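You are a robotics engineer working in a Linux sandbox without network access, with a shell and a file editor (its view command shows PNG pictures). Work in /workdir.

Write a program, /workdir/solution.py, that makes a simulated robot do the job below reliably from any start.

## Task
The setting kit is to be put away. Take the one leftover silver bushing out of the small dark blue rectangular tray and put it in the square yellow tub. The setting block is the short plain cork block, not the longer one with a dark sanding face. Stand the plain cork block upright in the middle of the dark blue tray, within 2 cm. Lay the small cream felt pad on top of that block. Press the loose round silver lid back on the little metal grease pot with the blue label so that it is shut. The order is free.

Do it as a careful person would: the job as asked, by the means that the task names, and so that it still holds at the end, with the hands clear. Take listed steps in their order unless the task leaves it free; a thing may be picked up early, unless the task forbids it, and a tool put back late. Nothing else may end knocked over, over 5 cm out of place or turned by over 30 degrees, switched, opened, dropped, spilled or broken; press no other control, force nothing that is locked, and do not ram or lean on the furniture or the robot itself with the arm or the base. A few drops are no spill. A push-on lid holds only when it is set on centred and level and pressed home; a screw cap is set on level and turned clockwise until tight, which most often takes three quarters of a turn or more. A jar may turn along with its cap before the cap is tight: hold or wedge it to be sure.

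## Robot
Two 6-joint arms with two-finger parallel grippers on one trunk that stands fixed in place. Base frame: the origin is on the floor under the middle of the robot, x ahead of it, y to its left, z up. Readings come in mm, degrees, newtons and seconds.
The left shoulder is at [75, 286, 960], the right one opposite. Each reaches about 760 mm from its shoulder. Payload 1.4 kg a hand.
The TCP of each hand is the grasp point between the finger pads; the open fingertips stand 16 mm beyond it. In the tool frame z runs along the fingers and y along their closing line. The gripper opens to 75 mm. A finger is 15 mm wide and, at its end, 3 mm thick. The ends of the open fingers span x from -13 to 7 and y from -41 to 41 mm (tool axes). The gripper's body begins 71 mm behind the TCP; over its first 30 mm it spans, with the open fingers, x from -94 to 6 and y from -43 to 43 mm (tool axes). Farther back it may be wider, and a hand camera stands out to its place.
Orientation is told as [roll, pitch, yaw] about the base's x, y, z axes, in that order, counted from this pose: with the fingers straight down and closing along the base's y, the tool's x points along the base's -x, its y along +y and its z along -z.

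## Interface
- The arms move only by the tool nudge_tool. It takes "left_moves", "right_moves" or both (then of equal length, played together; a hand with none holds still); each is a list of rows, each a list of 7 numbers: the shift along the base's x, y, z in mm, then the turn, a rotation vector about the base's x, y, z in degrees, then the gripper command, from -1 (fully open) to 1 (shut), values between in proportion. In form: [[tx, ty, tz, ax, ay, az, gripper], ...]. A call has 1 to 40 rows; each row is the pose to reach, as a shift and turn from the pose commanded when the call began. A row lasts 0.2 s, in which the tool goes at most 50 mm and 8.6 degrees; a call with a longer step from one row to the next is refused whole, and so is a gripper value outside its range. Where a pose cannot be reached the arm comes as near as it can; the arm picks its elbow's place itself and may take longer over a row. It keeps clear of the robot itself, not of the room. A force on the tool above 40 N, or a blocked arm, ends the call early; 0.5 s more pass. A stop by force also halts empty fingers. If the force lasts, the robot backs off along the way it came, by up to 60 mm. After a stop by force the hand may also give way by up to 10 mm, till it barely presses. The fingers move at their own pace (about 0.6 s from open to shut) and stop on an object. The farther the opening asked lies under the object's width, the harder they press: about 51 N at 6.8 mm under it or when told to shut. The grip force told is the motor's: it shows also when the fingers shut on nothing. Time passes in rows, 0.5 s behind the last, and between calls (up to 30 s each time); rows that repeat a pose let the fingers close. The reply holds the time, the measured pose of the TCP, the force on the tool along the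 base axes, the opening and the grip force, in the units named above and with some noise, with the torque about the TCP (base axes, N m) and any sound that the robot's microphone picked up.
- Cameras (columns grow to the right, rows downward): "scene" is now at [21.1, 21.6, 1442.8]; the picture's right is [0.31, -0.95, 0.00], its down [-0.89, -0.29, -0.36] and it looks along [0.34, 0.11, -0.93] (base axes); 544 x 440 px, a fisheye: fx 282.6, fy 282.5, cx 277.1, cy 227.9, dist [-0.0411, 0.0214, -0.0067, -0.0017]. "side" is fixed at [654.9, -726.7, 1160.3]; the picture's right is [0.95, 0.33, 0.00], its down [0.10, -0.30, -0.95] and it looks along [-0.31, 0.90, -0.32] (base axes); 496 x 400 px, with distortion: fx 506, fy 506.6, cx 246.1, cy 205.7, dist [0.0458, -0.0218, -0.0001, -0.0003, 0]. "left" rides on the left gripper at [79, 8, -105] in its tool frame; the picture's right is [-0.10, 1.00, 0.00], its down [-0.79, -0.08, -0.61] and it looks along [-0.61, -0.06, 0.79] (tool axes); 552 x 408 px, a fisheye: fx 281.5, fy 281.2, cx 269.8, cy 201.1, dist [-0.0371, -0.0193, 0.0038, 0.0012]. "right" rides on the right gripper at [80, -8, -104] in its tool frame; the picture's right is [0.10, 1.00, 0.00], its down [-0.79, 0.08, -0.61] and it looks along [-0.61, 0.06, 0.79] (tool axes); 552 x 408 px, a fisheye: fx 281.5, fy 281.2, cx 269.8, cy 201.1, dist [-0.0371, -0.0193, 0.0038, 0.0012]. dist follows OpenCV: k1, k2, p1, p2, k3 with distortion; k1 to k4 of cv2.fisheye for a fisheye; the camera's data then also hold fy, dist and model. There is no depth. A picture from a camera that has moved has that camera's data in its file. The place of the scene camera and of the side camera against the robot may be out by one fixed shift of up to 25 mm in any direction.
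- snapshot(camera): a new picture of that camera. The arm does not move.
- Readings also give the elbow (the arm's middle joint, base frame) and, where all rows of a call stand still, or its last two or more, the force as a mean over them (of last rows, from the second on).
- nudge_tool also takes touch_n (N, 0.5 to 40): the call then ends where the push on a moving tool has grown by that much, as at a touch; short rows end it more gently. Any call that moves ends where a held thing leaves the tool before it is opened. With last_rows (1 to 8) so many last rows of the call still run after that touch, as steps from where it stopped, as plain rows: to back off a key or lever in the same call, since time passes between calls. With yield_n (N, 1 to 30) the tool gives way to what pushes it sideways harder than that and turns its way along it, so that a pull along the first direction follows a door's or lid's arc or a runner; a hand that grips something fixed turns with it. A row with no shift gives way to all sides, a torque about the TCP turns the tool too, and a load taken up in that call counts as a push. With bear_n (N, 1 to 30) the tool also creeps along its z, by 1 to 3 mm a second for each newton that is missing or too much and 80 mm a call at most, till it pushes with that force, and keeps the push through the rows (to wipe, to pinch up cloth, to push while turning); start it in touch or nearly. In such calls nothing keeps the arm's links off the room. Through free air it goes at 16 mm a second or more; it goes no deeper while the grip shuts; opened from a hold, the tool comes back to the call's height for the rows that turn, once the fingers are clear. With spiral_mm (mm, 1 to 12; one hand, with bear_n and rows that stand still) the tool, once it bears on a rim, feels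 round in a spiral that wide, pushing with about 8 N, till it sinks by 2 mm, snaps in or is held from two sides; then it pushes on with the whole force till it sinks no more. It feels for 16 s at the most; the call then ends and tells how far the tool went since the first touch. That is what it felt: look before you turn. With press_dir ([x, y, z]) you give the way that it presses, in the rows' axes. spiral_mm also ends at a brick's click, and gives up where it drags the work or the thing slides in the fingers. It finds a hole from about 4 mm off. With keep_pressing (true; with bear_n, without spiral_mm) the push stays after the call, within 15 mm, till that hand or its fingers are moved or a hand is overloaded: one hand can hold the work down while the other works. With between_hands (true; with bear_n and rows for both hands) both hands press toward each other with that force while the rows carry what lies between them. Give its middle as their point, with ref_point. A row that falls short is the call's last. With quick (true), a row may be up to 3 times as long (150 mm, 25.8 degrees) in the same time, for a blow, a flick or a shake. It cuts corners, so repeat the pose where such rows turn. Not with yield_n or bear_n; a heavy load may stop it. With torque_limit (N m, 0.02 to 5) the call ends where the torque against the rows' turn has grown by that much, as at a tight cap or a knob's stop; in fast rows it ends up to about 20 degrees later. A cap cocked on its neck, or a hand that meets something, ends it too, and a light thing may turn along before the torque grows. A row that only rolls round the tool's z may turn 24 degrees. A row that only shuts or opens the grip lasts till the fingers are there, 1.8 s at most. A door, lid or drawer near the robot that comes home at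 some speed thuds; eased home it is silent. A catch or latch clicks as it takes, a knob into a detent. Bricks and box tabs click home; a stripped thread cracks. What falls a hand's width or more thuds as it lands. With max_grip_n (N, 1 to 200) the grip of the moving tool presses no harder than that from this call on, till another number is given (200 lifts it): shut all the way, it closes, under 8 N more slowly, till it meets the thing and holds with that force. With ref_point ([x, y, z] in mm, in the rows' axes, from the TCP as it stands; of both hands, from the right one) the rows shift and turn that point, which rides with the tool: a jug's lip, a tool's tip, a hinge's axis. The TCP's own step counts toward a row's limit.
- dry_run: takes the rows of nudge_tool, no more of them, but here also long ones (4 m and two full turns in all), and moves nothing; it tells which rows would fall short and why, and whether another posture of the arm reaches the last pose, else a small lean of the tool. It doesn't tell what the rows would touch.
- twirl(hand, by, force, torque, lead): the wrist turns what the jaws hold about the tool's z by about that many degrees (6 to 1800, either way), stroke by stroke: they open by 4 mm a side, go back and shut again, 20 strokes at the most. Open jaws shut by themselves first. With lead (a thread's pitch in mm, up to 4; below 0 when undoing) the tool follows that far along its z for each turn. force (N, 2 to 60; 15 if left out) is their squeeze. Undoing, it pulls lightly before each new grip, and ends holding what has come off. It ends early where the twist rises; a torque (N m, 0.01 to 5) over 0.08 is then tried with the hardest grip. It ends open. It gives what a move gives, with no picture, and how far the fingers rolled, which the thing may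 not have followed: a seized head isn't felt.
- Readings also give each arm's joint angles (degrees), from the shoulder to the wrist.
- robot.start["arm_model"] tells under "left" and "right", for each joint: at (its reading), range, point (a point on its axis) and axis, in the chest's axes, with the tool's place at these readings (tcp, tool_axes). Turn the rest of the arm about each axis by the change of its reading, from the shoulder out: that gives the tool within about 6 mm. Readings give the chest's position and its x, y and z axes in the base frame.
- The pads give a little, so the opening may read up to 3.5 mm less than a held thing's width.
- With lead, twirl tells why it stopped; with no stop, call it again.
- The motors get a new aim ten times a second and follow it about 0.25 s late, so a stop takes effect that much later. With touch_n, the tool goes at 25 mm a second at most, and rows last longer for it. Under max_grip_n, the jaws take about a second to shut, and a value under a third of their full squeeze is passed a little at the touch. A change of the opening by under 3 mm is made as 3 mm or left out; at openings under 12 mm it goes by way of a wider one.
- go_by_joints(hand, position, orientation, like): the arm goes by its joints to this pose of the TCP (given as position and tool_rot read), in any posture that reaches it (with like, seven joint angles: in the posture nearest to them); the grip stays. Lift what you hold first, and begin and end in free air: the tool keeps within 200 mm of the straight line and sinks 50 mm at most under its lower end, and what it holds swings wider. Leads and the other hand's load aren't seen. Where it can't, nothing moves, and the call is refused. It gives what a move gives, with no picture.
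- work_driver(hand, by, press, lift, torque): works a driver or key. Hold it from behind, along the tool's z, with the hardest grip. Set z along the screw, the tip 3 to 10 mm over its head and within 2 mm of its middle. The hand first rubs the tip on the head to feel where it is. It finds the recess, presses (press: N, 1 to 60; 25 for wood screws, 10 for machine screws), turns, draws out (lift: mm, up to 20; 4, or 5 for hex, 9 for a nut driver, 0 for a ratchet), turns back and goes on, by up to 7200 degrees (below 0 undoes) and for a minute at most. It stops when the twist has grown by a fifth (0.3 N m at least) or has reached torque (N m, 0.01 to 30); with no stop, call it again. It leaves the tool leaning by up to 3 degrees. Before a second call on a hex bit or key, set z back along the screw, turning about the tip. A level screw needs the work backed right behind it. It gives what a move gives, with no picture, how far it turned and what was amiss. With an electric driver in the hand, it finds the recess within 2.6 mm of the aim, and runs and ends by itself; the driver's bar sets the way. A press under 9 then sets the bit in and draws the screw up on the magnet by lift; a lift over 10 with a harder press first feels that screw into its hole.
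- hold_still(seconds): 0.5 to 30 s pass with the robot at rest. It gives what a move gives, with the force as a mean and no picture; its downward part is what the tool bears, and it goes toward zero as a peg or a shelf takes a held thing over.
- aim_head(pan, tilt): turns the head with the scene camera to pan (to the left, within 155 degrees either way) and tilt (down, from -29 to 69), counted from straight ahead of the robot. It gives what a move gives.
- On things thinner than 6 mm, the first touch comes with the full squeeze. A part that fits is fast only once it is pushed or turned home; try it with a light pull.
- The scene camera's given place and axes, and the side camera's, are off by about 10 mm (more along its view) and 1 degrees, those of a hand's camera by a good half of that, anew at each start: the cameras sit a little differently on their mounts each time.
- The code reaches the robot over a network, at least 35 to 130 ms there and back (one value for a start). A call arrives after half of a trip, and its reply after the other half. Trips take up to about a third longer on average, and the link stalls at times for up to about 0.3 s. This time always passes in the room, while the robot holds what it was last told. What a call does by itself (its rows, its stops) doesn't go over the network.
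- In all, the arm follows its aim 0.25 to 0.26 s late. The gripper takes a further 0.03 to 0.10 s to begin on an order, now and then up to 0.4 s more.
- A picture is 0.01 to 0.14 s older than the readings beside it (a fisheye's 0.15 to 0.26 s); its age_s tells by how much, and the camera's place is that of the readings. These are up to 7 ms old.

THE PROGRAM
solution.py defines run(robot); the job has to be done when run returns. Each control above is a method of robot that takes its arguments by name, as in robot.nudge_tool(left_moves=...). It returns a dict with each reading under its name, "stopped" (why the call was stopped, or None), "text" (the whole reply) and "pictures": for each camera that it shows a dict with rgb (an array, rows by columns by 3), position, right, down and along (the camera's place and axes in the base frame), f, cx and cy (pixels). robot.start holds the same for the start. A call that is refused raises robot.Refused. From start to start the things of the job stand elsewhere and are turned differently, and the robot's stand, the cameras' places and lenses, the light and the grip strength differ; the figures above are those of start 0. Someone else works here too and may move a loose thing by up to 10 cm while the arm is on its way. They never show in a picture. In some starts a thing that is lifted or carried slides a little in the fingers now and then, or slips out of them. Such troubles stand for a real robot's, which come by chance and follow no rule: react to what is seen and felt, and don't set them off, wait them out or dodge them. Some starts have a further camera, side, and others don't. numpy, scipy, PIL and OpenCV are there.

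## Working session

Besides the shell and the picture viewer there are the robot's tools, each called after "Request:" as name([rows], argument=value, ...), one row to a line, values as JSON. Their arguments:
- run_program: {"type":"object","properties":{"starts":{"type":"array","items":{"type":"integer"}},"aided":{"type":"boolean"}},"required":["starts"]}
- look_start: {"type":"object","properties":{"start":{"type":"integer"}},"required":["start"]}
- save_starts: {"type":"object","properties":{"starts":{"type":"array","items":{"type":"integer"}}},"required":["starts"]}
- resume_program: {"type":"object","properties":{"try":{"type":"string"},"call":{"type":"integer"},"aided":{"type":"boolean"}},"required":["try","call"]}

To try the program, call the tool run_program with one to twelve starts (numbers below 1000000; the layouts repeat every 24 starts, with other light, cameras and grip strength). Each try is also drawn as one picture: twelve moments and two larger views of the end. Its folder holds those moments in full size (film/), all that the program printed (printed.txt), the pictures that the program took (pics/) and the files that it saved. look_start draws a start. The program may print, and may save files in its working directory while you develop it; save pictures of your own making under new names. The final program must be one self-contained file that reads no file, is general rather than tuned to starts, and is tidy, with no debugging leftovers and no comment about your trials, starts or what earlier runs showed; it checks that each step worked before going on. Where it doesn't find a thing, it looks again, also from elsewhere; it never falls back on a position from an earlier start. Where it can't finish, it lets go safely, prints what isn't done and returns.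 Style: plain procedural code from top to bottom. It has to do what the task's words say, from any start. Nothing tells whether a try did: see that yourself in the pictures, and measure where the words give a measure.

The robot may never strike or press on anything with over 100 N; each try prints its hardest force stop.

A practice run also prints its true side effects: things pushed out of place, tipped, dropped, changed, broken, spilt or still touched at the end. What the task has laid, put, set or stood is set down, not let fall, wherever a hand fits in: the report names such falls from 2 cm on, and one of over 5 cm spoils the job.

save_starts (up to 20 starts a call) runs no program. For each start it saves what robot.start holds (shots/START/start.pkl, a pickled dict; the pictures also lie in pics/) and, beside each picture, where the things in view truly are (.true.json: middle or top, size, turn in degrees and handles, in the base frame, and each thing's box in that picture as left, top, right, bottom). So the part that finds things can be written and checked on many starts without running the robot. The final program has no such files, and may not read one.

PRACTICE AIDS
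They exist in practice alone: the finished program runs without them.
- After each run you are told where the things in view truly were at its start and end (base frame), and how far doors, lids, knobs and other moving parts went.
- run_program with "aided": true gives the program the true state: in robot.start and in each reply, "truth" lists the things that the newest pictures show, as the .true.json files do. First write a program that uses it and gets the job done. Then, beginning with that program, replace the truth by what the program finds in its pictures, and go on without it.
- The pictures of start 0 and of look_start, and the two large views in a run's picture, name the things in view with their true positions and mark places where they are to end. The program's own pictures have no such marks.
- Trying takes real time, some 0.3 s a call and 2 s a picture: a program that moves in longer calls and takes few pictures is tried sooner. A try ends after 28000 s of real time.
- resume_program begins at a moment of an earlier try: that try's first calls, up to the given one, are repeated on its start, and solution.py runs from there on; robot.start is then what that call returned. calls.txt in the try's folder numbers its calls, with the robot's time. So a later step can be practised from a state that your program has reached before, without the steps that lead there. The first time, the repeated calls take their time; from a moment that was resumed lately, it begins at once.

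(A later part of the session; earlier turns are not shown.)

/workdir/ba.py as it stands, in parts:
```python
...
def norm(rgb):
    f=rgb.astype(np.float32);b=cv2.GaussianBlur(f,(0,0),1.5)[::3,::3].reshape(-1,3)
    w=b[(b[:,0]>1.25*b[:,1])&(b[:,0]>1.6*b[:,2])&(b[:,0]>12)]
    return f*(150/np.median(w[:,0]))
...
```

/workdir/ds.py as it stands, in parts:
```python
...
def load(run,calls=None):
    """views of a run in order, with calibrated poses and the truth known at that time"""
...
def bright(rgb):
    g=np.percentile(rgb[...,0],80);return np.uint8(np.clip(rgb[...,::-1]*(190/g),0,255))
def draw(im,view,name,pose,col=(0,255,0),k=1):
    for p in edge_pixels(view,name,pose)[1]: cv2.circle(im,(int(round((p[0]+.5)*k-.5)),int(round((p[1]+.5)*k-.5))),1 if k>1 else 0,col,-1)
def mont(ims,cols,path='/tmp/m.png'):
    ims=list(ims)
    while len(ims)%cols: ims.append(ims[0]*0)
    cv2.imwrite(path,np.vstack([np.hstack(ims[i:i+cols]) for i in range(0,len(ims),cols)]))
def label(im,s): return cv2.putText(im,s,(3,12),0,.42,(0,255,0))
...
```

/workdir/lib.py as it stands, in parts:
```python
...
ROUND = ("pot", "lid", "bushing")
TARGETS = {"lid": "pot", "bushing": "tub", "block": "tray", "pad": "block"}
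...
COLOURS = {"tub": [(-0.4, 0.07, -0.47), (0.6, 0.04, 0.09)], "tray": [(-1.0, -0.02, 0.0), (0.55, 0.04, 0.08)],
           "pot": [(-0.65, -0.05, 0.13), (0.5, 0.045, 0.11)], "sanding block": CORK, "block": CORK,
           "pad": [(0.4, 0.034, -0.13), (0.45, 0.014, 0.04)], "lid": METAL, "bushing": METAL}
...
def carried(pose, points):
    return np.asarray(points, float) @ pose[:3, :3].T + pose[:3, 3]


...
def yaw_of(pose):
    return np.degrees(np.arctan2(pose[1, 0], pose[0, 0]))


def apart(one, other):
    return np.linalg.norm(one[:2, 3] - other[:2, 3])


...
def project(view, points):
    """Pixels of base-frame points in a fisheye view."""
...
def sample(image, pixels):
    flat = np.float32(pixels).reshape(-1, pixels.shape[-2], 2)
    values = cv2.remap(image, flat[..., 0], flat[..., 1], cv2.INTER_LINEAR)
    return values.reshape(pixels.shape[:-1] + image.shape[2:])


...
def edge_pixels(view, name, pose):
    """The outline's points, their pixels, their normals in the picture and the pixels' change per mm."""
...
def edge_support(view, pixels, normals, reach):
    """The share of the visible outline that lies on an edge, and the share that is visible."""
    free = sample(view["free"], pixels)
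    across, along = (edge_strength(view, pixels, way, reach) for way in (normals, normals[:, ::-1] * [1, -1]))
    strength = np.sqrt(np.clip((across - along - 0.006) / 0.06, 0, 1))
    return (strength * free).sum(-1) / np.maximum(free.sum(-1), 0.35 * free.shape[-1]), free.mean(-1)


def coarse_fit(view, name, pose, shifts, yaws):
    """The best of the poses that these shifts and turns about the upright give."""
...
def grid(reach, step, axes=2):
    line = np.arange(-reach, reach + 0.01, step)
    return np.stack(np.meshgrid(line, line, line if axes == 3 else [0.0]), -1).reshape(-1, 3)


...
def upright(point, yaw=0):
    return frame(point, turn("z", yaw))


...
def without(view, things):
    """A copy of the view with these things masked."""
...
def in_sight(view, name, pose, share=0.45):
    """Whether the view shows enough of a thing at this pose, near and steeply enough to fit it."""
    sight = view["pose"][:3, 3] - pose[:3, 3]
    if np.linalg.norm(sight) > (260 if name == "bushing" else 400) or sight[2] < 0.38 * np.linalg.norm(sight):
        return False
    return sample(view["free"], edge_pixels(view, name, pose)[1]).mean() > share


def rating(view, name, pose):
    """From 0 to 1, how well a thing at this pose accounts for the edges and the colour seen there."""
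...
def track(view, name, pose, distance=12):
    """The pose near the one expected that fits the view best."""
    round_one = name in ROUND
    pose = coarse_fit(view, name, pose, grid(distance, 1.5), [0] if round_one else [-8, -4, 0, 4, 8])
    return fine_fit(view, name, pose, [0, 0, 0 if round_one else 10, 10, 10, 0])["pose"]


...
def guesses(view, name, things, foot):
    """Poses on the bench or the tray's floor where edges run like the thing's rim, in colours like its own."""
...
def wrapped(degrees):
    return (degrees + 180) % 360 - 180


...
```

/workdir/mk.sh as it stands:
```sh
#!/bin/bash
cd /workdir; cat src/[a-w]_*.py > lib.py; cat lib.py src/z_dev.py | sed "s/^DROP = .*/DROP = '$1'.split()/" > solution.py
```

```bash
cd /workdir; export OMP_NUM_THREADS=1; grep -v "reach\|press\|grip\|load" runs/015_start36/trace.txt | cut -c1-200 | head -70; echo; grep -v "reach\|press\|grip\|load" runs/015_start37/trace.txt | cut -c1-220 | head -70
```

```text
  25 TAKE lid left
  28    look ('lid',) ['lid', 'pot', 'tray'] 
  30    look ('lid',) ['lid', 'pot', 'tray'] 
  40    look () ['lid', 'pot', 'tray'] 
  41 PUT lid
  44    look ('pot',) ['pot', 'tray'] 
  46    look () ['pot', 'tray'] 
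  57 LEFT lid True
  57 ROUND bushing [484.1  32.9 760. ]
  59    look ('bushing',) ['block', 'pad', 'tray', 'tub'] 
  61    look ('bushing',) ['tray', 'tub'] 
  63    look ('bushing',) ['block', 'pad', 'tray', 'tub'] 
  65    look ('bushing',) ['lid', 'tray'] 
  67    look ('bushing',) ['pad', 'tray'] 
  69    look ('bushing',) ['block', 'pad', 'tray', 'tub'] 
  72    look ('bushing',) ['block', 'pad'] 
  74    look ('bushing',) ['block', 'pad', 'sanding block'] 
  76    look ('bushing',) ['pad', 'sanding block', 'tub'] 
  78    look ('bushing',) ['lid', 'pad', 'tray', 'tub'] {'lid': array([ 1.6, -4.8,  0. ])}
  80    look ('bushing',) ['lid', 'pad', 'tub'] 
  82    look ('bushing',) ['block', 'lid', 'pad'] 
  85    look ('bushing',) ['lid', 'tray'] {'lid': array([-1. ,  2.8, -0. ])}
  87    look ('bushing',) ['lid', 'tray'] 
  89    look ('bushing',) [] 
  91    look ('bushing',) ['tray'] 
  93    look ('bushing',) ['lid', 'tray'] 
  95    look ('bushing',) ['lid', 'tray'] 
  95 ROUND bushing [484.7  32.6 760. ]
  97    look ('bushing',) ['block', 'pad', 'tray', 'tub'] 
  99    look ('bushing',) ['tray', 'tub'] 
 101    look ('bushing',) ['block', 'pad', 'tray', 'tub'] 
 103    look ('bushing',) ['lid', 'tray'] 
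 105    look ('bushing',) ['pad', 'tray', 'tub'] 
 107    look ('bushing',) ['block', 'pad', 'tray', 'tub'] 
 110    look ('bushing',) ['block', 'pad'] 
 112    look ('bushing',) ['block', 'pad', 'sanding block'] 
 114    look ('bushing',) ['pad', 'sanding block', 'tub'] 
 116    look ('bushing',) ['lid', 'pad', 'tray', 'tub'] {'lid': array([ 1.8, -4.6,  0. ])}
 118    look ('bushing',) ['lid', 'pad', 'tray', 'tub'] 
 120    look ('bushing',) ['block', 'lid', 'pad'] 
 123    look ('bushing',) ['lid', 'tray'] {'lid': array([-1.4,  3.5, -0. ])}
 125    look ('bushing',) ['lid', 'tray'] 
 127    look ('bushing',) [] 
 129    look ('bushing',) ['tray'] 
 131    look ('bushing',) ['lid', 'tray'] 
 133    look ('bushing',) ['lid', 'tray'] 
 133 ROUND bushing [484.5  33.  760. ]
 135    look ('bushing',) ['block', 'pad', 'tray', 'tub'] 
 137    look ('bushing',) ['tray', 'tub'] 
 139    look ('bushing',) ['block', 'pad', 'tray', 'tub'] 
 141    look ('bushing',) ['lid', 'tray'] 
 143    look ('bushing',) ['pad', 'tray', 'tub'] 
 145    look ('bushing',) ['block', 'pad', 'tray', 'tub'] 
 148    look ('bushing',) ['block', 'pad'] 
 150    look ('bushing',) ['block', 'pad', 'sanding block'] 
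 152    look ('bushing',) ['pad', 'sanding block', 'tub'] 
 154    look ('bushing',) ['lid', 'pad', 'tray', 'tub'] {'lid': array([ 1.3, -4.9,  0. ])}
 156    look ('bushing',) ['lid', 'pad', 'tub'] 
 158    look ('bushing',) ['block', 'lid', 'pad'] 
 161    look ('bushing',) ['lid', 'tray'] {'lid': array([-1.1,  3. , -0. ])}
 163    look ('bushing',) ['lid', 'tray'] 
 165    look ('bushing',) [] 
 167    look ('bushing',) ['tray'] 
 169    look ('bushing',) ['lid', 'tray'] 
 171    look ('bushing',) ['lid', 'tray'] 
 171 ROUND bushing [484.5  32.7 760. ]
 173    look ('bushing',) ['block', 'pad', 'tray', 'tub'] 
 175    look ('bushing',) ['tray', 'tub'] {'tub': array([ 1. , -2.3,  0. ])}
 177    look ('bushing',) ['block', 'pad', 'tray', 'tub'] 
 179    look ('bushing',) ['lid', 'tray'] 

  26 TAKE lid left
  29    look ('lid',) ['lid', 'pot'] 
  31    look ('lid',) ['lid', 'pot'] 
  42    look () ['lid', 'pot'] 
  43 PUT lid
  46    look ('pot',) ['pot', 'tray'] 
  48    look () ['pot', 'tray'] 
  62 LEFT lid True
  62 TAKE bushing right
  66    look ('bushing',) ['bushing', 'tray', 'tub'] {'tub': array([-2.2, -0.5, -0. ])}
  69    look ('bushing',) ['bushing', 'pad', 'tray'] 
  76    look () ['pad', 'tray'] 
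  77 PUT bushing
  82    look ('tub',) ['tray', 'tub'] 
  84    look () ['tray', 'tub'] 
  90 LEFT bushing True
  90 TAKE block right
  97    look ('block',) ['block'] {'block': array([ 10.3, -11.6,  -0. ])}
  97 TAKE block right
 100    look ('block',) ['block'] {'block': array([-6.2,  5.2,  0. ])}
 102    look ('block',) ['block'] {'block': array([-12.9,   2. ,  -0. ])}
 102 TAKE block right
 106    look ('block',) ['block'] {'block': array([17.7, -6.3,  0. ])}
 106 TAKE block right
 110    look ('block',) ['block'] {'block': array([-4.7, -0.3,  0. ])}
 112    look ('block',) ['block'] {'block': array([-12.8,   7.3,  -0. ])}
 112 TAKE block right
 116    look ('block',) ['block'] {'block': array([16.8, -6.4,  0. ])}
 116 TAKE block right
 119    look ('block',) ['block'] {'block': array([-6.3, -1. ,  0. ])}
 123    look ('block',) ['block'] {'block': array([10.7, -3.7, -0. ])}
 130    look () [] 
 131 PUT block
 135    unmatched
 137    look ('tray',) ['pad', 'tray', 'tub'] 
 140    unmatched
 142    unmatched
 143    look () ['pad', 'tray'] 
 149    look ('block',) ['pad', 'tray', 'tub'] {'tray': array([ 3.8, -0.9, -0. ]), 'pad': array([ 1.8, -2.3,  0. ])}
 149 ROUND block [534.1 -98.7 768. ]
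 153    look ('block',) ['lid', 'tray', 'tub'] {'lid': array([-1.8, -2.6,  0. ])}
 156    look ('block',) [] 
 159    look ('block',) ['block', 'pad', 'tub'] {'block': array([11.2,  5.4,  0. ])}
 159 LEFT block False
 159 TAKE block right
 162    look ('block',) ['lid', 'pad', 'tray', 'tub'] 
 162 ROUND block [545.3 -93.2 768. ]
 165    look ('block',) ['lid', 'tray', 'tub'] 
 167    look ('block',) ['lid', 'pad', 'tray', 'tub'] 
 169    look ('block',) ['block', 'lid', 'tub'] {'tub': array([ 1.1, -3.9, -0. ]), 'block': array([-3.6, -1.2,  0. ])}
 169 TAKE block right
 174    look ('block',) ['lid', 'pad', 'tray', 'tub'] {'tub': array([-0.9,  3.6, -0. ])}
 174 ROUND block [541.7 -94.5 768. ]
 177    look ('block',) ['lid', 'tray', 'tub'] 
 180    look ('block',) ['block', 'pad', 'tub'] {'block': array([2.5, 6.1, 0. ])}
 180 TAKE block right
 183    look ('block',) ['lid', 'pad', 'tray', 'tub'] 
 183 ROUND block [544.2 -88.3 768. ]
 186    look ('block',) ['lid', 'tray', 'tub'] 
 188    look ('block',) ['block', 'lid', 'pad', 'tray', 'tub'] {'block': array([ -1.8, -13.9,   0. ])}
 188 TAKE block right
 191    look ('block',) ['lid', 'pad', 'tray', 'tub'] 
 191 ROUND block [ 542.5 -102.2  768. ]
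 194    look ('block',) ['lid', 'tray', 'tub'] 
 196    look ('block',) ['block', 'pad', 'tub'] {'block': array([3.9, 8.4, 0. ])}
 196 TAKE block right
 199    look ('block',) ['lid', 'pad', 'tray', 'tub'] {'tub': array([-0.9,  2.1, -0. ])}
 199 ROUND block [546.4 -93.8 768. ]
 202    look ('block',) ['lid', 'tray', 'tub'] 
 204    look ('block',) ['block', 'lid', 'pad', 'tray', 'tub'] {'block': array([-4.7, -9.2,  0. ])}
```

View /workdir/runs/015_start37/film.png

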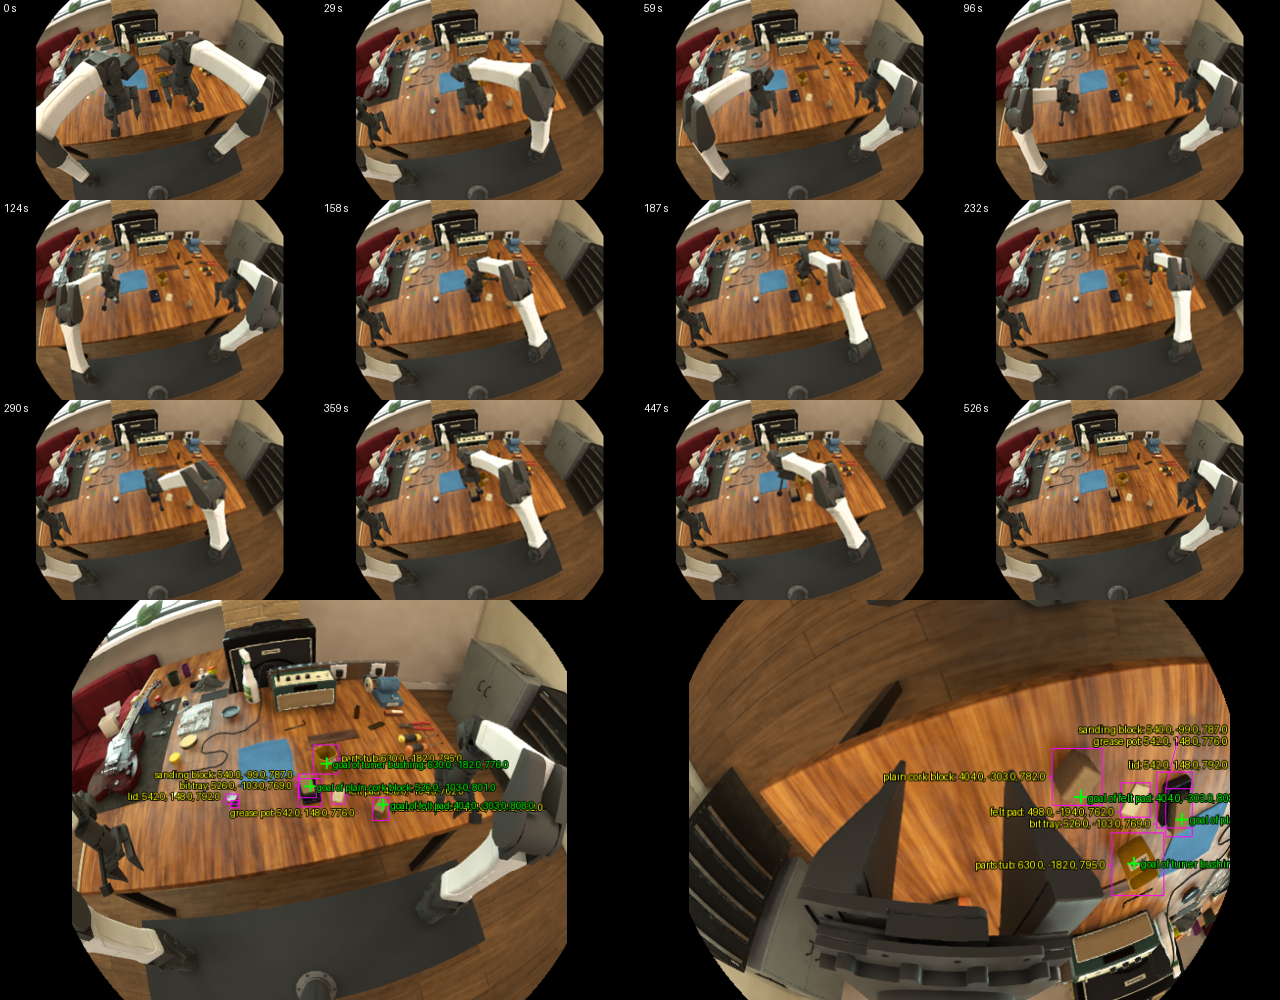

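```bash
cd /workdir; export OMP_NUM_THREADS=1; ./mk.sh; cat > t_sv.py <<'E'
import sys,lib
from ds import *
run=sys.argv[1];names=sys.argv[2].split(',')
V=load(run);S=V[:12];print({n:p[:3,3].round().tolist() for n,p in V[12]['things'].items()})
T=V[-1]['truth'] if len(sys.argv)>3 else V[12]['truth']
print({n:p[:3,3].round().tolist() for n,p in T.items()})
ims=[]
for v in S:
    im=bright(v['rgb'])
    for n in names:
        if n in T and np.linalg.norm(v['pose'][:3,3]-T[n][:3,3])<450:
            p=track(v,n,T[n],12);print(v['call'],n,'insight',in_sight(v,n,p),in_sight(v,n,p,.7),'rating %.2f'%rating(v,n,p),(p[:3,3]-T[n][:3,3]).round(),'dist %.0f'%np.linalg.norm(v['pose'][:3,3]-T[n][:3,3]))
            draw(im,v,n,p)
    for n,p in V[12]['things'].items():
        if n in names and np.linalg.norm(v['pose'][:3,3]-p[:3,3])<450: draw(im,v,n,p,(255,0,0))
    ims.append(label(im,str(v['call'])))
mont(ims[:6],3)
E
python t_sv.py 015_start37 "block,sanding block"
```

```text
{'tub': [634.0, -181.0, 760.0], 'tray': [527.0, -102.0, 760.0], 'pot': [545.0, 149.0, 760.0], 'sanding block': [416.0, -313.0, 760.0], 'block': [648.0, -366.0, 760.0], 'pad': [501.0, -194.0, 760.0], 'lid': [474.0, 182.0, 760.0], 'bushing': [523.0, -114.0, 768.0]}
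{'tray': [523.0, -103.0, 760.0], 'tub': [630.0, -182.0, 760.0], 'block': [404.0, -303.0, 760.0], 'pad': [498.0, -194.0, 760.0], 'pot': [541.0, 148.0, 760.0], 'lid': [470.0, 180.0, 760.0], 'bushing': [519.0, -115.0, 768.0], 'sanding block': [670.0, -380.0, 760.0]}
3 block insight True True rating 0.99 [4. 1. 0.] dist 296
5 block insight True True rating 0.94 [4. 0. 0.] dist 224
5 sanding block insight False False rating 0.05 [ -9. -11.   0.] dist 395
7 block insight False False rating 0.00 [-12. -12.   0.] dist 211
7 sanding block insight True True rating 1.00 [ 6. -0. -0.] dist 354
9 block insight False False rating 0.00 [-12. -12.   0.] dist 217
9 sanding block insight False False rating 0.00 [-12. -12.   0.] dist 346
11 block insight False False rating 0.00 [-12. -12.   0.] dist 245
11 sanding block insight False False rating 0.00 [-12. -12.   0.] dist 386
13 block insight True True rating 1.00 [4. 0. 0.] dist 372
```

View /tmp/m.png

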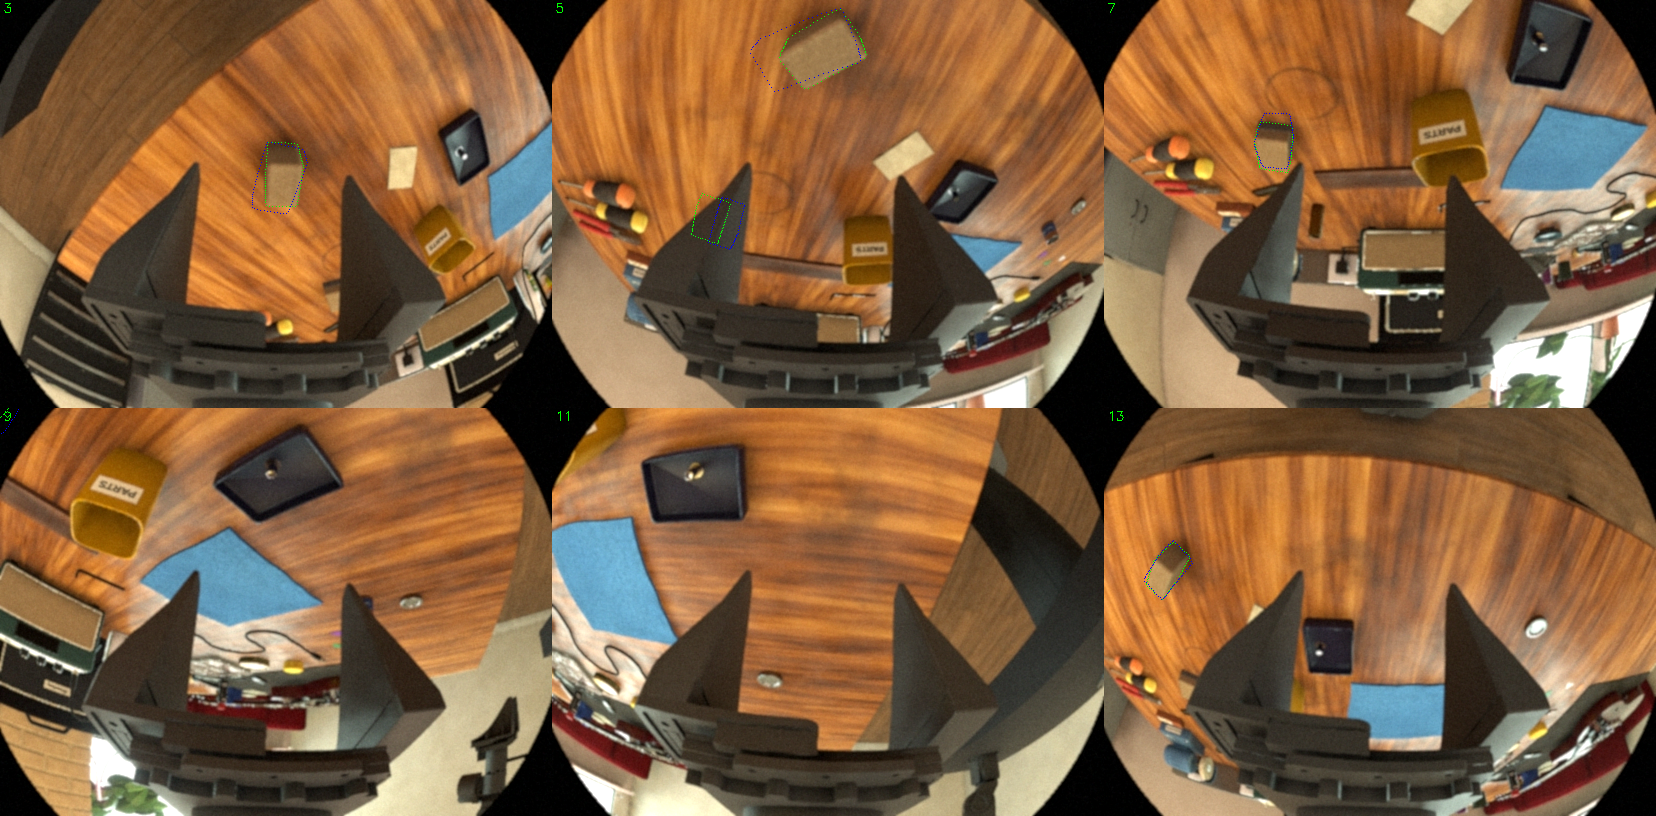

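```bash
cd /workdir; export OMP_NUM_THREADS=1; cat > t_bu.py <<'E'
import sys,lib
from ds import *
run=sys.argv[1];calls=[int(c) for c in sys.argv[2].split(',')]
V=load(run,calls);ims=[]
for v in V:
    T=v['truth'];th=dict(v['things'])
    if 'tray' not in th: th['tray']=track(v,'tray',T['tray'],15)
    else: th['tray']=track(v,'tray',th['tray'],12)
    b=th['tray']@np.linalg.inv(T['tray'])@T['bushing'];p=track(v,'bushing',b,4)
    g=guesses(v,'bushing',th,768)
    px=project(v,carried(p,[[0,0,7]]))[0].round().astype(int)
    if not(40<px[0]<510 and 40<px[1]<368): continue
    print(v['call'],'insight',in_sight(v,'bushing',p,.7),'rating %.2f sup %.2f'%(rating(v,'bushing',p),edge_support(v,*edge_pixels(v,'bushing',p)[1:3],2)[0]),(p[:3,3]-b[:3,3]).round(1),'dist %.0f'%np.linalg.norm(v['pose'][:3,3]-p[:3,3]),[(round(apart(x,p)),round(float(rating(v,'bushing',track(v,'bushing',x,6))),2)) for x in g])
    im=cv2.resize(bright(v['rgb']),None,fx=4,fy=4,interpolation=cv2.INTER_CUBIC);a=im[px[1]*4-160:px[1]*4+160,px[0]*4-160:px[0]*4+160].copy();draw(im,v,'bushing',p,k=4)
    ims+=[label(a,str(v['call'])),im[px[1]*4-160:px[1]*4+160,px[0]*4-160:px[0]*4+160]]
mont(ims,4)
E
python t_bu.py 015_start36 9,11,13,22,24,59,61,63,65,67,69
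```

```text
59 insight True rating 0.54 sup 0.91 [-0.1  0.7 -0. ] dist 220 [(12, 0.23)]
65 insight False rating 0.66 sup 1.00 [ 0.6 -0.1  0. ] dist 274 [(15, 0.31)]
67 insight True rating 0.87 sup 0.90 [ 0.6 -0.8  0. ] dist 239 [(12, 0.19)]
69 insight True rating 0.83 sup 0.90 [-0.5  0.5  0. ] dist 221 [(13, 0.23), (29, 0.37), (2, 0.83), (28, 0.35)]
```

View /tmp/m.png

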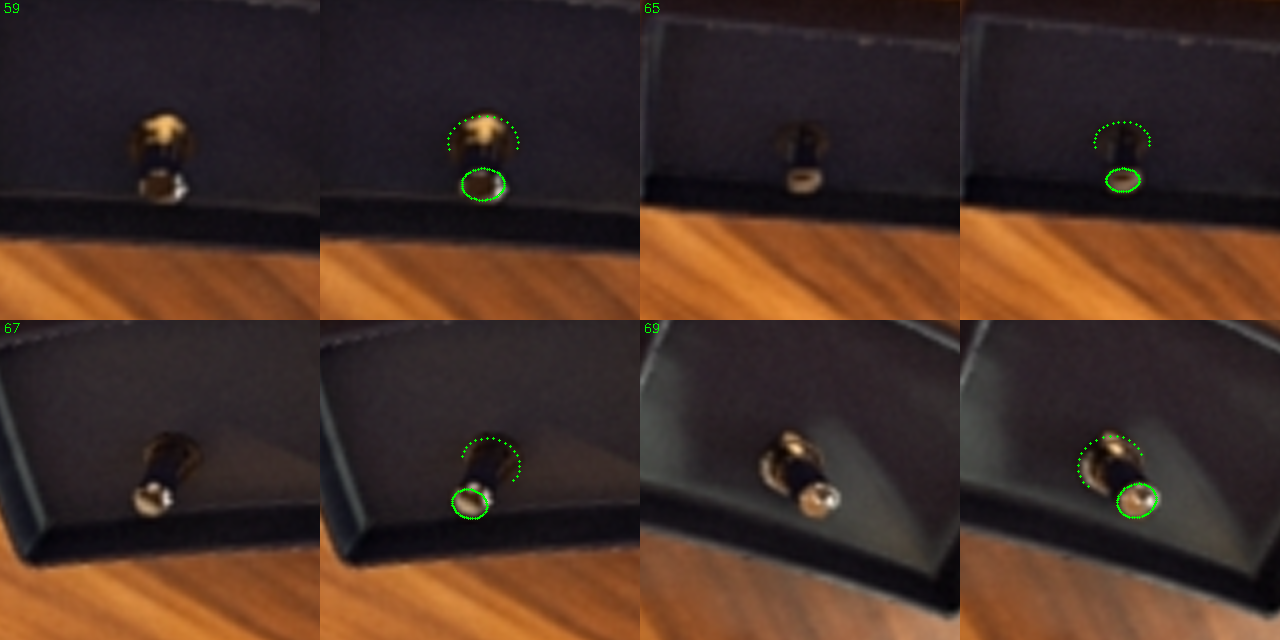

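```bash
cd /workdir; export OMP_NUM_THREADS=1; ls runs | grep -c . ; ls runs | grep "^01[0-5]" | tr '\n' ' '; cat > t_cand.py <<'E'
import sys,lib,time
from ds import *
runs=sorted(r[5:] for r in glob.glob('runs/01[0-9]_*') if os.path.exists(r+'/log.pkl'))[int(sys.argv[1])::2]
out=[]
for run in runs:
    D=pickle.load(open(f'runs/{run}/log.pkl','rb'));calls=sorted(v['call'] for h in D['views'].values() for v in h['views'])[:12]
    V=load(run,calls);T=V[-1]['truth']
    if len(T)<7: continue
    things={}
    for name in COLOURS:
        others=dict(things);feet=[760,768] if name in TARGETS and 'tray' in others else [760]
        masks={o:p for o,p in others.items() if o!='tray' or len(feet)==1}
        views=[without(v,masks) for v in V];best=None
        for v in views:
            for g in [g for f in feet for g in guesses(v,name,others,f)]:
                p=track(v,name,g,6)
                if in_sight(v,name,p,.7) and rating(v,name,p)>.6:
                    rs=[round(float(rating(o,name,track(o,name,p,3))),2) for o in views if o['hand']==v['hand'] and in_sight(o,name,p)]
                    true=name in T and apart(p,T[name])<(12 if name in('bushing','block','sanding block') else 22) and (name in ROUND or abs(wrapped((yaw_of(p)-yaw_of(T[name]))*(4 if name=='tub' else 2)))<30)
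                    near=min(T,key=lambda n:apart(p,T[n]))
                    out.append((run,name,true,round(float(rating(v,name,p)),2),rs,near if apart(p,T[near])<50 else None,p[:3,3].round(),v['call']))
                    if true and (best is None or sum(rs)>best[0]): best=sum(rs),p
        if best: things[name]=best[1]
pickle.dump(out,open(f'/tmp/cand{sys.argv[1]}.pkl','wb'))
E
time (python t_cand.py 0 & python t_cand.py 1; wait)
```

```text
60
010_start10 010_start12 010_start3 010_start4 010_start5 010_start7 010_start8 010_start9 011_start11 011_start13 011_start14 011_start15 011_start16 011_start17 011_start18 011_start19 011_start20 011_start21 011_start22 011_start23 012_start15 012_start16 012_start18 012_start19 012_start20 012_start21 012_start24 012_start25 013_start1014 013_start2015 013_start3016 013_start4017 013_start50018 013_start60019 013_start700020 013_start800021 014_start26 014_start27 014_start28 014_start29 014_start3016 015_start30 015_start31 015_start32 015_start33 015_start34 015_start35 015_start36 015_start37 015_start38 
real	6m23.166s
user	12m14.593s
sys	0m2.280s
```

```bash
cd /workdir; cat > t_cand2.py <<'E'
import pickle,numpy as np,collections
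C=pickle.load(open('/tmp/cand0.pkl','rb'))+pickle.load(open('/tmp/cand1.pkl','rb'))
G=collections.defaultdict(list)
for c in C: G[c[1],c[0]].append(c)
runs=sorted({c[0] for c in C});print(len(runs))
for name in ('tub','tray','pot','sanding block','block','pad','lid','bushing'):
    tr=[max([c[3] for c in G[name,r] if c[2]],default=0) for r in runs];fa=[max([c[3] for c in G[name,r] if not c[2]],default=0) for r in runs]
    print(name,'\n true best',np.sort(tr)[:14],'\n false best',np.sort(fa)[::-1][:14])
    for base in(.5,.6,.7,.75,.8):
        ev=lambda c:sum(x-base for x in c[4])
        m=[(max([ev(c) for c in G[name,r] if c[2]],default=-9),max([ev(c) for c in G[name,r] if not c[2]],default=-9)) for r in runs];m=np.array(m)
        print('   base',base,'wrong wins',int(np.sum((m[:,1]>m[:,0])&(m[:,1]>.1))),'true<0.1',int(np.sum(m[:,0]<.1)),'max false %.2f'%m[:,1].max(),'false>.1',int(np.sum(m[:,1]>.1)))
for c in sorted([c for c in C if not c[2]],key=lambda c:-sum(x-.7 for x in c[4]))[:30]: print(c)
E
python t_cand2.py
```

```text
45
tub 
 true best [0.89 0.89 0.9  0.9  0.91 0.91 0.91 0.91 0.92 0.92 0.92 0.92 0.93 0.93] 
 false best [0.62 0.   0.   0.   0.   0.   0.   0.   0.   0.   0.   0.   0.   0.  ]
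   base 0.5 wrong wins 0 true<0.1 0 max false 0.38 false>.1 1
   base 0.6 wrong wins 0 true<0.1 0 max false -0.02 false>.1 0
   base 0.7 wrong wins 0 true<0.1 0 max false -0.42 false>.1 0
   base 0.75 wrong wins 0 true<0.1 0 max false -0.57 false>.1 0
   base 0.8 wrong wins 0 true<0.1 0 max false -0.72 false>.1 0
tray 
 true best [0.99 1.   1.   1.   1.   1.   1.   1.   1.   1.   1.   1.   1.   1.  ] 
 false best [0.63 0.61 0.61 0.   0.   0.   0.   0.   0.   0.   0.   0.   0.   0.  ]
   base 0.5 wrong wins 0 true<0.1 0 max false 0.13 false>.1 1
   base 0.6 wrong wins 0 true<0.1 0 max false 0.03 false>.1 0
   base 0.7 wrong wins 0 true<0.1 0 max false -0.07 false>.1 0
   base 0.75 wrong wins 0 true<0.1 0 max false -0.12 false>.1 0
   base 0.8 wrong wins 0 true<0.1 0 max false -0.17 false>.1 0
pot 
 true best [0.95 0.95 0.95 0.95 0.95 0.95 0.95 0.95 0.96 0.96 0.96 0.96 0.96 0.96] 
 false best [0 0 0 0 0 0 0 0 0 0 0 0 0 0]
   base 0.5 wrong wins 0 true<0.1 0 max false -9.00 false>.1 0
   base 0.6 wrong wins 0 true<0.1 0 max false -9.00 false>.1 0
   base 0.7 wrong wins 0 true<0.1 0 max false -9.00 false>.1 0
   base 0.75 wrong wins 0 true<0.1 0 max false -9.00 false>.1 0
   base 0.8 wrong wins 0 true<0.1 0 max false -9.00 false>.1 0
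sanding block 
 true best [0.   0.97 0.97 0.97 0.98 0.98 0.98 0.98 0.98 0.98 0.98 0.98 0.99 0.99] 
 false best [0.87 0.86 0.85 0.85 0.83 0.83 0.82 0.82 0.82 0.82 0.78 0.76 0.75 0.73]
   base 0.5 wrong wins 2 true<0.1 1 max false 0.98 false>.1 22
   base 0.6 wrong wins 0 true<0.1 1 max false 0.78 false>.1 17
   base 0.7 wrong wins 0 true<0.1 1 max false 0.58 false>.1 8
   base 0.75 wrong wins 0 true<0.1 1 max false 0.48 false>.1 4
   base 0.8 wrong wins 0 true<0.1 1 max false 0.38 false>.1 3
block 
 true best [0.   0.69 0.84 0.85 0.9  0.9  0.93 1.   1.   1.   1.   1.   1.   1.  ] 
 false best [1.   1.   1.   0.89 0.7  0.66 0.62 0.62 0.6  0.6  0.   0.   0.   0.  ]
   base 0.5 wrong wins 1 true<0.1 1 max false 1.19 false>.1 4
   base 0.6 wrong wins 1 true<0.1 1 max false 0.89 false>.1 4
   base 0.7 wrong wins 1 true<0.1 1 max false 0.59 false>.1 4
   base 0.75 wrong wins 1 true<0.1 1 max false 0.44 false>.1 4
   base 0.8 wrong wins 1 true<0.1 1 max false 0.29 false>.1 4
pad 
 true best [0.98 0.99 1.   1.   1.   1.   1.   1.   1.   1.   1.   1.   1.   1.  ] 
 false best [0 0 0 0 0 0 0 0 0 0 0 0 0 0]
   base 0.5 wrong wins 0 true<0.1 0 max false -9.00 false>.1 0
   base 0.6 wrong wins 0 true<0.1 0 max false -9.00 false>.1 0
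   base 0.7 wrong wins 0 true<0.1 0 max false -9.00 false>.1 0
   base 0.75 wrong wins 0 true<0.1 0 max false -9.00 false>.1 0
   base 0.8 wrong wins 0 true<0.1 0 max false -9.00 false>.1 0
lid 
 true best [1. 1. 1. 1. 1. 1. 1. 1. 1. 1. 1. 1. 1. 1.] 
 false best [0.86 0.72 0.72 0.71 0.69 0.69 0.68 0.67 0.67 0.66 0.66 0.65 0.65 0.65]
   base 0.5 wrong wins 0 true<0.1 0 max false 0.99 false>.1 17
   base 0.6 wrong wins 0 true<0.1 0 max false 0.49 false>.1 3
   base 0.7 wrong wins 0 true<0.1 0 max false 0.02 false>.1 0
   base 0.75 wrong wins 0 true<0.1 0 max false -0.03 false>.1 0
   base 0.8 wrong wins 0 true<0.1 0 max false -0.08 false>.1 0
bushing 
 true best [0.   0.   0.   0.   0.   0.   0.   0.   0.   0.   0.   0.   0.   0.67] 
 false best [0.92 0.67 0.   0.   0.   0.   0.   0.   0.   0.   0.   0.   0.   0.  ]
   base 0.5 wrong wins 2 true<0.1 13 max false 0.64 false>.1 2
   base 0.6 wrong wins 1 true<0.1 16 max false 0.44 false>.1 1
   base 0.7 wrong wins 1 true<0.1 27 max false 0.24 false>.1 1
   base 0.75 wrong wins 1 true<0.1 30 max false 0.14 false>.1 1
   base 0.8 wrong wins 0 true<0.1 38 max false 0.04 false>.1 0
('013_start700020', 'block', np.False_, 0.89, [0.89, 0.8, 1.0], 'block', array([ 420., -191.,  760.]), 3)
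('013_start700020', 'block', np.False_, 0.8, [0.89, 0.8, 1.0], 'block', array([ 420., -191.,  760.]), 5)
('012_start16', 'sanding block', np.False_, 0.61, [0.99, 0.99], 'sanding block', array([ 601., -323.,  760.]), 7)
('011_start16', 'sanding block', np.False_, 0.73, [0.98, 0.99], 'sanding block', array([ 608., -327.,  760.]), 7)
('011_start16', 'block', np.False_, 1.0, [1.0], 'block', array([ 345., -170.,  760.]), 26)
('013_start3016', 'block', np.False_, 1.0, [1.0], 'block', array([ 346., -171.,  760.]), 26)
('014_start3016', 'block', np.False_, 1.0, [1.0], 'block', array([ 343., -170.,  760.]), 26)
('012_start19', 'sanding block', np.False_, 0.6, [0.98], 'sanding block', array([ 656., -365.,  760.]), 7)
('010_start8', 'bushing', np.False_, 0.75, [0.89, 0.75], 'bushing', array([328.,  67., 768.]), 13)
('010_start8', 'bushing', np.False_, 0.92, [0.92, 0.71], 'tray', array([335.,  65., 768.]), 11)
('012_start24', 'sanding block', np.False_, 0.63, [0.96, 0.63], 'sanding block', array([ 649., -322.,  760.]), 7)
('014_start29', 'sanding block', np.False_, 0.86, [0.86], 'block', array([ 345., -221.,  760.]), 26)
('014_start29', 'sanding block', np.False_, 0.63, [0.86], 'block', array([ 340., -209.,  760.]), 26)
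('010_start5', 'sanding block', np.False_, 0.83, [0.83], 'block', array([ 347., -223.,  760.]), 13)
('014_start3016', 'sanding block', np.False_, 0.79, [0.83], 'block', array([ 347., -182.,  760.]), 26)
('014_start3016', 'sanding block', np.False_, 0.82, [0.83], 'block', array([ 348., -181.,  760.]), 26)
('011_start16', 'sanding block', np.False_, 0.79, [0.82], 'block', array([ 349., -180.,  760.]), 26)
('013_start3016', 'sanding block', np.False_, 0.85, [0.81], 'block', array([ 350., -183.,  760.]), 26)
('013_start3016', 'sanding block', np.False_, 0.62, [0.79], 'block', array([ 351., -174.,  760.]), 26)
('011_start16', 'sanding block', np.False_, 0.82, [0.78], 'block', array([ 349., -181.,  760.]), 26)
('014_start28', 'sanding block', np.False_, 0.6, [0.49, 0.98], 'sanding block', array([ 655., -328.,  760.]), 7)
('012_start16', 'sanding block', np.False_, 0.82, [0.76], 'block', array([ 349., -180.,  760.]), 26)
('012_start19', 'lid', np.False_, 0.72, [0.72], None, array([ 779., -160.,  760.]), 9)
('013_start60019', 'sanding block', np.False_, 0.69, [0.72], 'block', array([ 333., -173.,  760.]), 26)
('015_start34', 'sanding block', np.False_, 0.64, [0.72], 'block', array([ 299., -137.,  760.]), 26)
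('012_start15', 'lid', np.False_, 0.72, [0.72], None, array([ 778., -173.,  760.]), 9)
('015_start34', 'sanding block', np.False_, 0.71, [0.71], 'block', array([ 300., -138.,  760.]), 26)
('012_start24', 'lid', np.False_, 0.86, [0.86, 0.64, 0.54, 0.82, 0.63], 'bushing', array([479.,  -7., 768.]), 3)
('012_start19', 'sanding block', np.False_, 0.71, [0.68], 'block', array([ 332., -174.,  760.]), 26)
('015_start37', 'sanding block', np.False_, 0.65, [0.63, 0.57, 0.88], 'block', array([ 416., -308.,  760.]), 3)
```

```bash
cd /workdir; export OMP_NUM_THREADS=1; cat > t_bu2.py <<'E'
import sys,lib,time
from ds import *
runs=sorted(r[5:] for r in glob.glob('runs/01[0-9]_*') if os.path.exists(r+'/log.pkl'))[int(sys.argv[1])::2]
out=[];out2=[]
for run in runs:
    D=pickle.load(open(f'runs/{run}/log.pkl','rb'));calls=sorted(v['call'] for h in D['views'].values() for v in h['views'])[:40]
    for v in load(run,calls):
        T=v['truth']
        if v.get('load'): continue
        if 'tray' in v['fresh'] and 'bushing' in T and ('block' not in T or apart(T['block'],T['tray'])>40) and in_sight(v,'tray',T['tray'],.3):
            tray=track(v,'tray',coarse_fit(v,'tray',T['tray'],grid(24,2),[0]),4)
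            if rating(v,'tray',tray)>.8:
                b=tray@np.linalg.inv(T['tray'])@T['bushing'];inside=apart(b,tray)<45 and abs(b[2,3]-768)<1.5
                C=[]
                for x in range(-30,31,12):
                    for y in range(-18,19,12):
                        p=track(v,'bushing',tray@upright([x,y,8]),6)
                        s,sh=edge_support(v,*edge_pixels(v,'bushing',p)[1:3],2)
                        C.append((apart(p,b) if inside else 99,s,sh,rating(v,'bushing',p),*(np.linalg.inv(tray)@p)[:2,3]))
                d=v['pose'][:3,3]-(b if inside else tray)[:3,3]
                out.append((run,v['call'],inside,np.linalg.norm(d),d[2]/np.linalg.norm(d),sample(v['free'],edge_pixels(v,'bushing',b)[1]).mean(),np.array(C)))
        for a,n in(('block','block'),('block','sanding block'),('sanding block','block')):
            if n in v['fresh'] and in_sight(v,n,T[n],.45) and abs(T[n][2,3]-760)<1:
                best=(0,0)
                for g in guesses(v,a,{},760)+[T[n]]:
                    if apart(g,T[n])<50:
                        p=track(v,a,g,12)
                        if in_sight(v,a,p): best=max(best,(rating(v,a,p),sample(v['free'],edge_pixels(v,a,p)[1]).mean()))
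                out2.append((run,v['call'],a,n,np.linalg.norm(v['pose'][:3,3]-T[n][:3,3]),*best))
pickle.dump((out,out2),open(f'/tmp/bu{sys.argv[1]}.pkl','wb'))
E
time (python t_bu2.py 0 & python t_bu2.py 1; wait)
cat > t_bu3.py <<'E'
import pickle,numpy as np
np.set_printoptions(precision=2,suppress=True,linewidth=200)
A=[pickle.load(open(f'/tmp/bu{i}.pkl','rb')) for i in(0,1)];B=A[0][0]+A[1][0];K=A[0][1]+A[1][1]
for lo,hi in((0,160),(160,230),(230,270),(270,330)):
    tr=[];fa=[];trr=[];far=[]
    for run,call,inside,d,st,sh,C in B:
        if lo<=d<hi and st>.38:
            C=C[C[:,2]>.7]
            if inside and sh>.9: tr.append(C[C[:,0]<3,1].max(initial=0));trr.append(C[C[:,0]<3,3].max(initial=0))
            fa.append(C[C[:,0]>4,1].max(initial=0));far.append(C[C[:,0]>4,3].max(initial=0))
    q=[0,2,5,10,25,50];print(lo,hi,len(tr),len(fa),'\n true support',np.percentile(tr,q),'rating',np.percentile(trr,q),'\n false support',np.percentile(fa,100-np.array(q)),'rating',np.percentile(far,100-np.array(q)))
    print(' best is wrong',sum(1 for run,call,inside,d,st,sh,C in B if lo<=d<hi and st>.38 and inside and sh>.9 and C[np.argmax(C[:,1]*(C[:,2]>.7)),0]>3))
for a,n in(('block','block'),('block','sanding block'),('sanding block','block')):
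    for lo,hi in((0,220),(220,400)):
      for sl,sh in((.45,.7),(.7,1.1)):
        r=[k[5] for k in K if k[2:4]==(a,n) and lo<=k[4]<hi and sl<k[6]<=sh]
        if r: print(a,'on',n,lo,hi,sl,len(r),np.percentile(r,[0,2,5,10,25,50,75,90,95,98,100]))
E
python t_bu3.py
```

```text
0 160 19 37 
 true support [0.63 0.65 0.67 0.78 0.92 0.93] rating [0.63 0.64 0.66 0.67 0.91 0.93] 
 false support [0.66 0.62 0.59 0.57 0.52 0.48] rating [0.51 0.5  0.48 0.46 0.39 0.34]
 best is wrong 0
160 230 125 157 
 true support [0.66 0.68 0.72 0.75 0.83 0.9 ] rating [0.53 0.55 0.65 0.68 0.77 0.86] 
 false support [0.76 0.71 0.68 0.64 0.6  0.54] rating [0.68 0.6  0.57 0.53 0.48 0.4 ]
 best is wrong 0
230 270 63 83 
 true support [0.   0.11 0.58 0.64 0.72 0.86] rating [0.   0.06 0.47 0.64 0.72 0.85] 
 false support [0.77 0.76 0.74 0.69 0.63 0.57] rating [0.77 0.76 0.74 0.68 0.54 0.4 ]
 best is wrong 7
270 330 158 221 
 true support [0.   0.61 0.68 0.73 0.82 0.9 ] rating [0.   0.61 0.64 0.67 0.76 0.86] 
 false support [0.81 0.76 0.71 0.66 0.62 0.57] rating [0.76 0.69 0.62 0.58 0.49 0.38]
 best is wrong 7
block on block 0 220 0.45 20 [0.85 0.86 0.86 0.9  0.92 0.98 1.   1.   1.   1.   1.  ]
block on block 0 220 0.7 97 [0.59 0.65 0.7  0.75 0.82 0.9  0.99 1.   1.   1.   1.  ]
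block on block 220 400 0.45 19 [0.52 0.62 0.78 0.93 0.98 1.   1.   1.   1.   1.   1.  ]
block on block 220 400 0.7 185 [0.23 0.56 0.76 0.82 0.9  0.99 1.   1.   1.   1.   1.  ]
block on sanding block 0 220 0.7 10 [0.35 0.39 0.44 0.54 0.63 0.66 0.68 0.69 0.7  0.7  0.71]
block on sanding block 220 400 0.45 25 [0.37 0.46 0.55 0.56 0.58 0.65 0.74 0.83 0.88 0.9  0.9 ]
block on sanding block 220 400 0.7 87 [0.37 0.43 0.48 0.55 0.63 0.68 0.72 0.76 0.77 0.79 0.8 ]
sanding block on block 0 220 0.45 15 [0.42 0.45 0.49 0.52 0.62 0.68 0.77 0.82 0.83 0.84 0.84]
sanding block on block 0 220 0.7 100 [0.35 0.38 0.39 0.42 0.46 0.5  0.59 0.65 0.67 0.71 0.8 ]
sanding block on block 220 400 0.45 23 [0.38 0.46 0.56 0.59 0.66 0.76 0.8  0.91 0.93 0.97 0.99]
sanding block on block 220 400 0.7 179 [0.29 0.35 0.4  0.43 0.49 0.56 0.63 0.75 0.82 0.84 0.87]
real	2m48.849s
user	4m59.178s
sys	0m6.070s
```

```bash
cd /workdir; export OMP_NUM_THREADS=1; cat > t_low.py <<'E'
import sys,lib
from ds import *
A=[pickle.load(open(f'/tmp/bu{i}.pkl','rb')) for i in(0,1)];K=A[0][1]+A[1][1]
L=sorted([k for k in K if k[2:4]==('block','block') and k[4]<230],key=lambda k:k[5])[:12];ims=[]
for k in L:
    v=load(k[0],[k[1]])[0];p=max([track(v,'block',g,12) for g in guesses(v,'block',{},760)+[v['truth']['block']] if apart(g,v['truth']['block'])<50],key=lambda p:rating(v,'block',p))
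    s=edge_support(v,*edge_pixels(v,'block',p)[1:3],2)[0];print(k[0],k[1],round(k[4]),'rating %.2f support %.2f'%(k[5],s))
    px=np.clip(project(v,carried(p,[[0,0,22]]))[0].round().astype(int),90,[460,316])
    im=cv2.resize(bright(v['rgb']),None,fx=2,fy=2,interpolation=cv2.INTER_CUBIC);draw(im,v,'block',p,k=2)
    ims.append(label(im[px[1]*2-180:px[1]*2+180,px[0]*2-180:px[0]*2+180].copy(),k[0]+' '+str(k[1])))
mont(ims,4)
E
python t_low.py
```

```text
015_start38 5 227 rating 0.00 support 0.99
013_start1014 86 197 rating 0.59 support 0.59
015_start30 94 199 rating 0.61 support 0.61
013_start1014 90 175 rating 0.66 support 0.66
010_start8 68 191 rating 0.69 support 0.69
010_start8 78 190 rating 0.69 support 0.69
010_start8 73 190 rating 0.70 support 0.70
013_start700020 108 201 rating 0.70 support 0.70
010_start8 63 191 rating 0.70 support 0.70
015_start30 98 174 rating 0.70 support 0.70
013_start700020 111 177 rating 0.73 support 0.73
011_start23 66 224 rating 0.76 support 0.76
```

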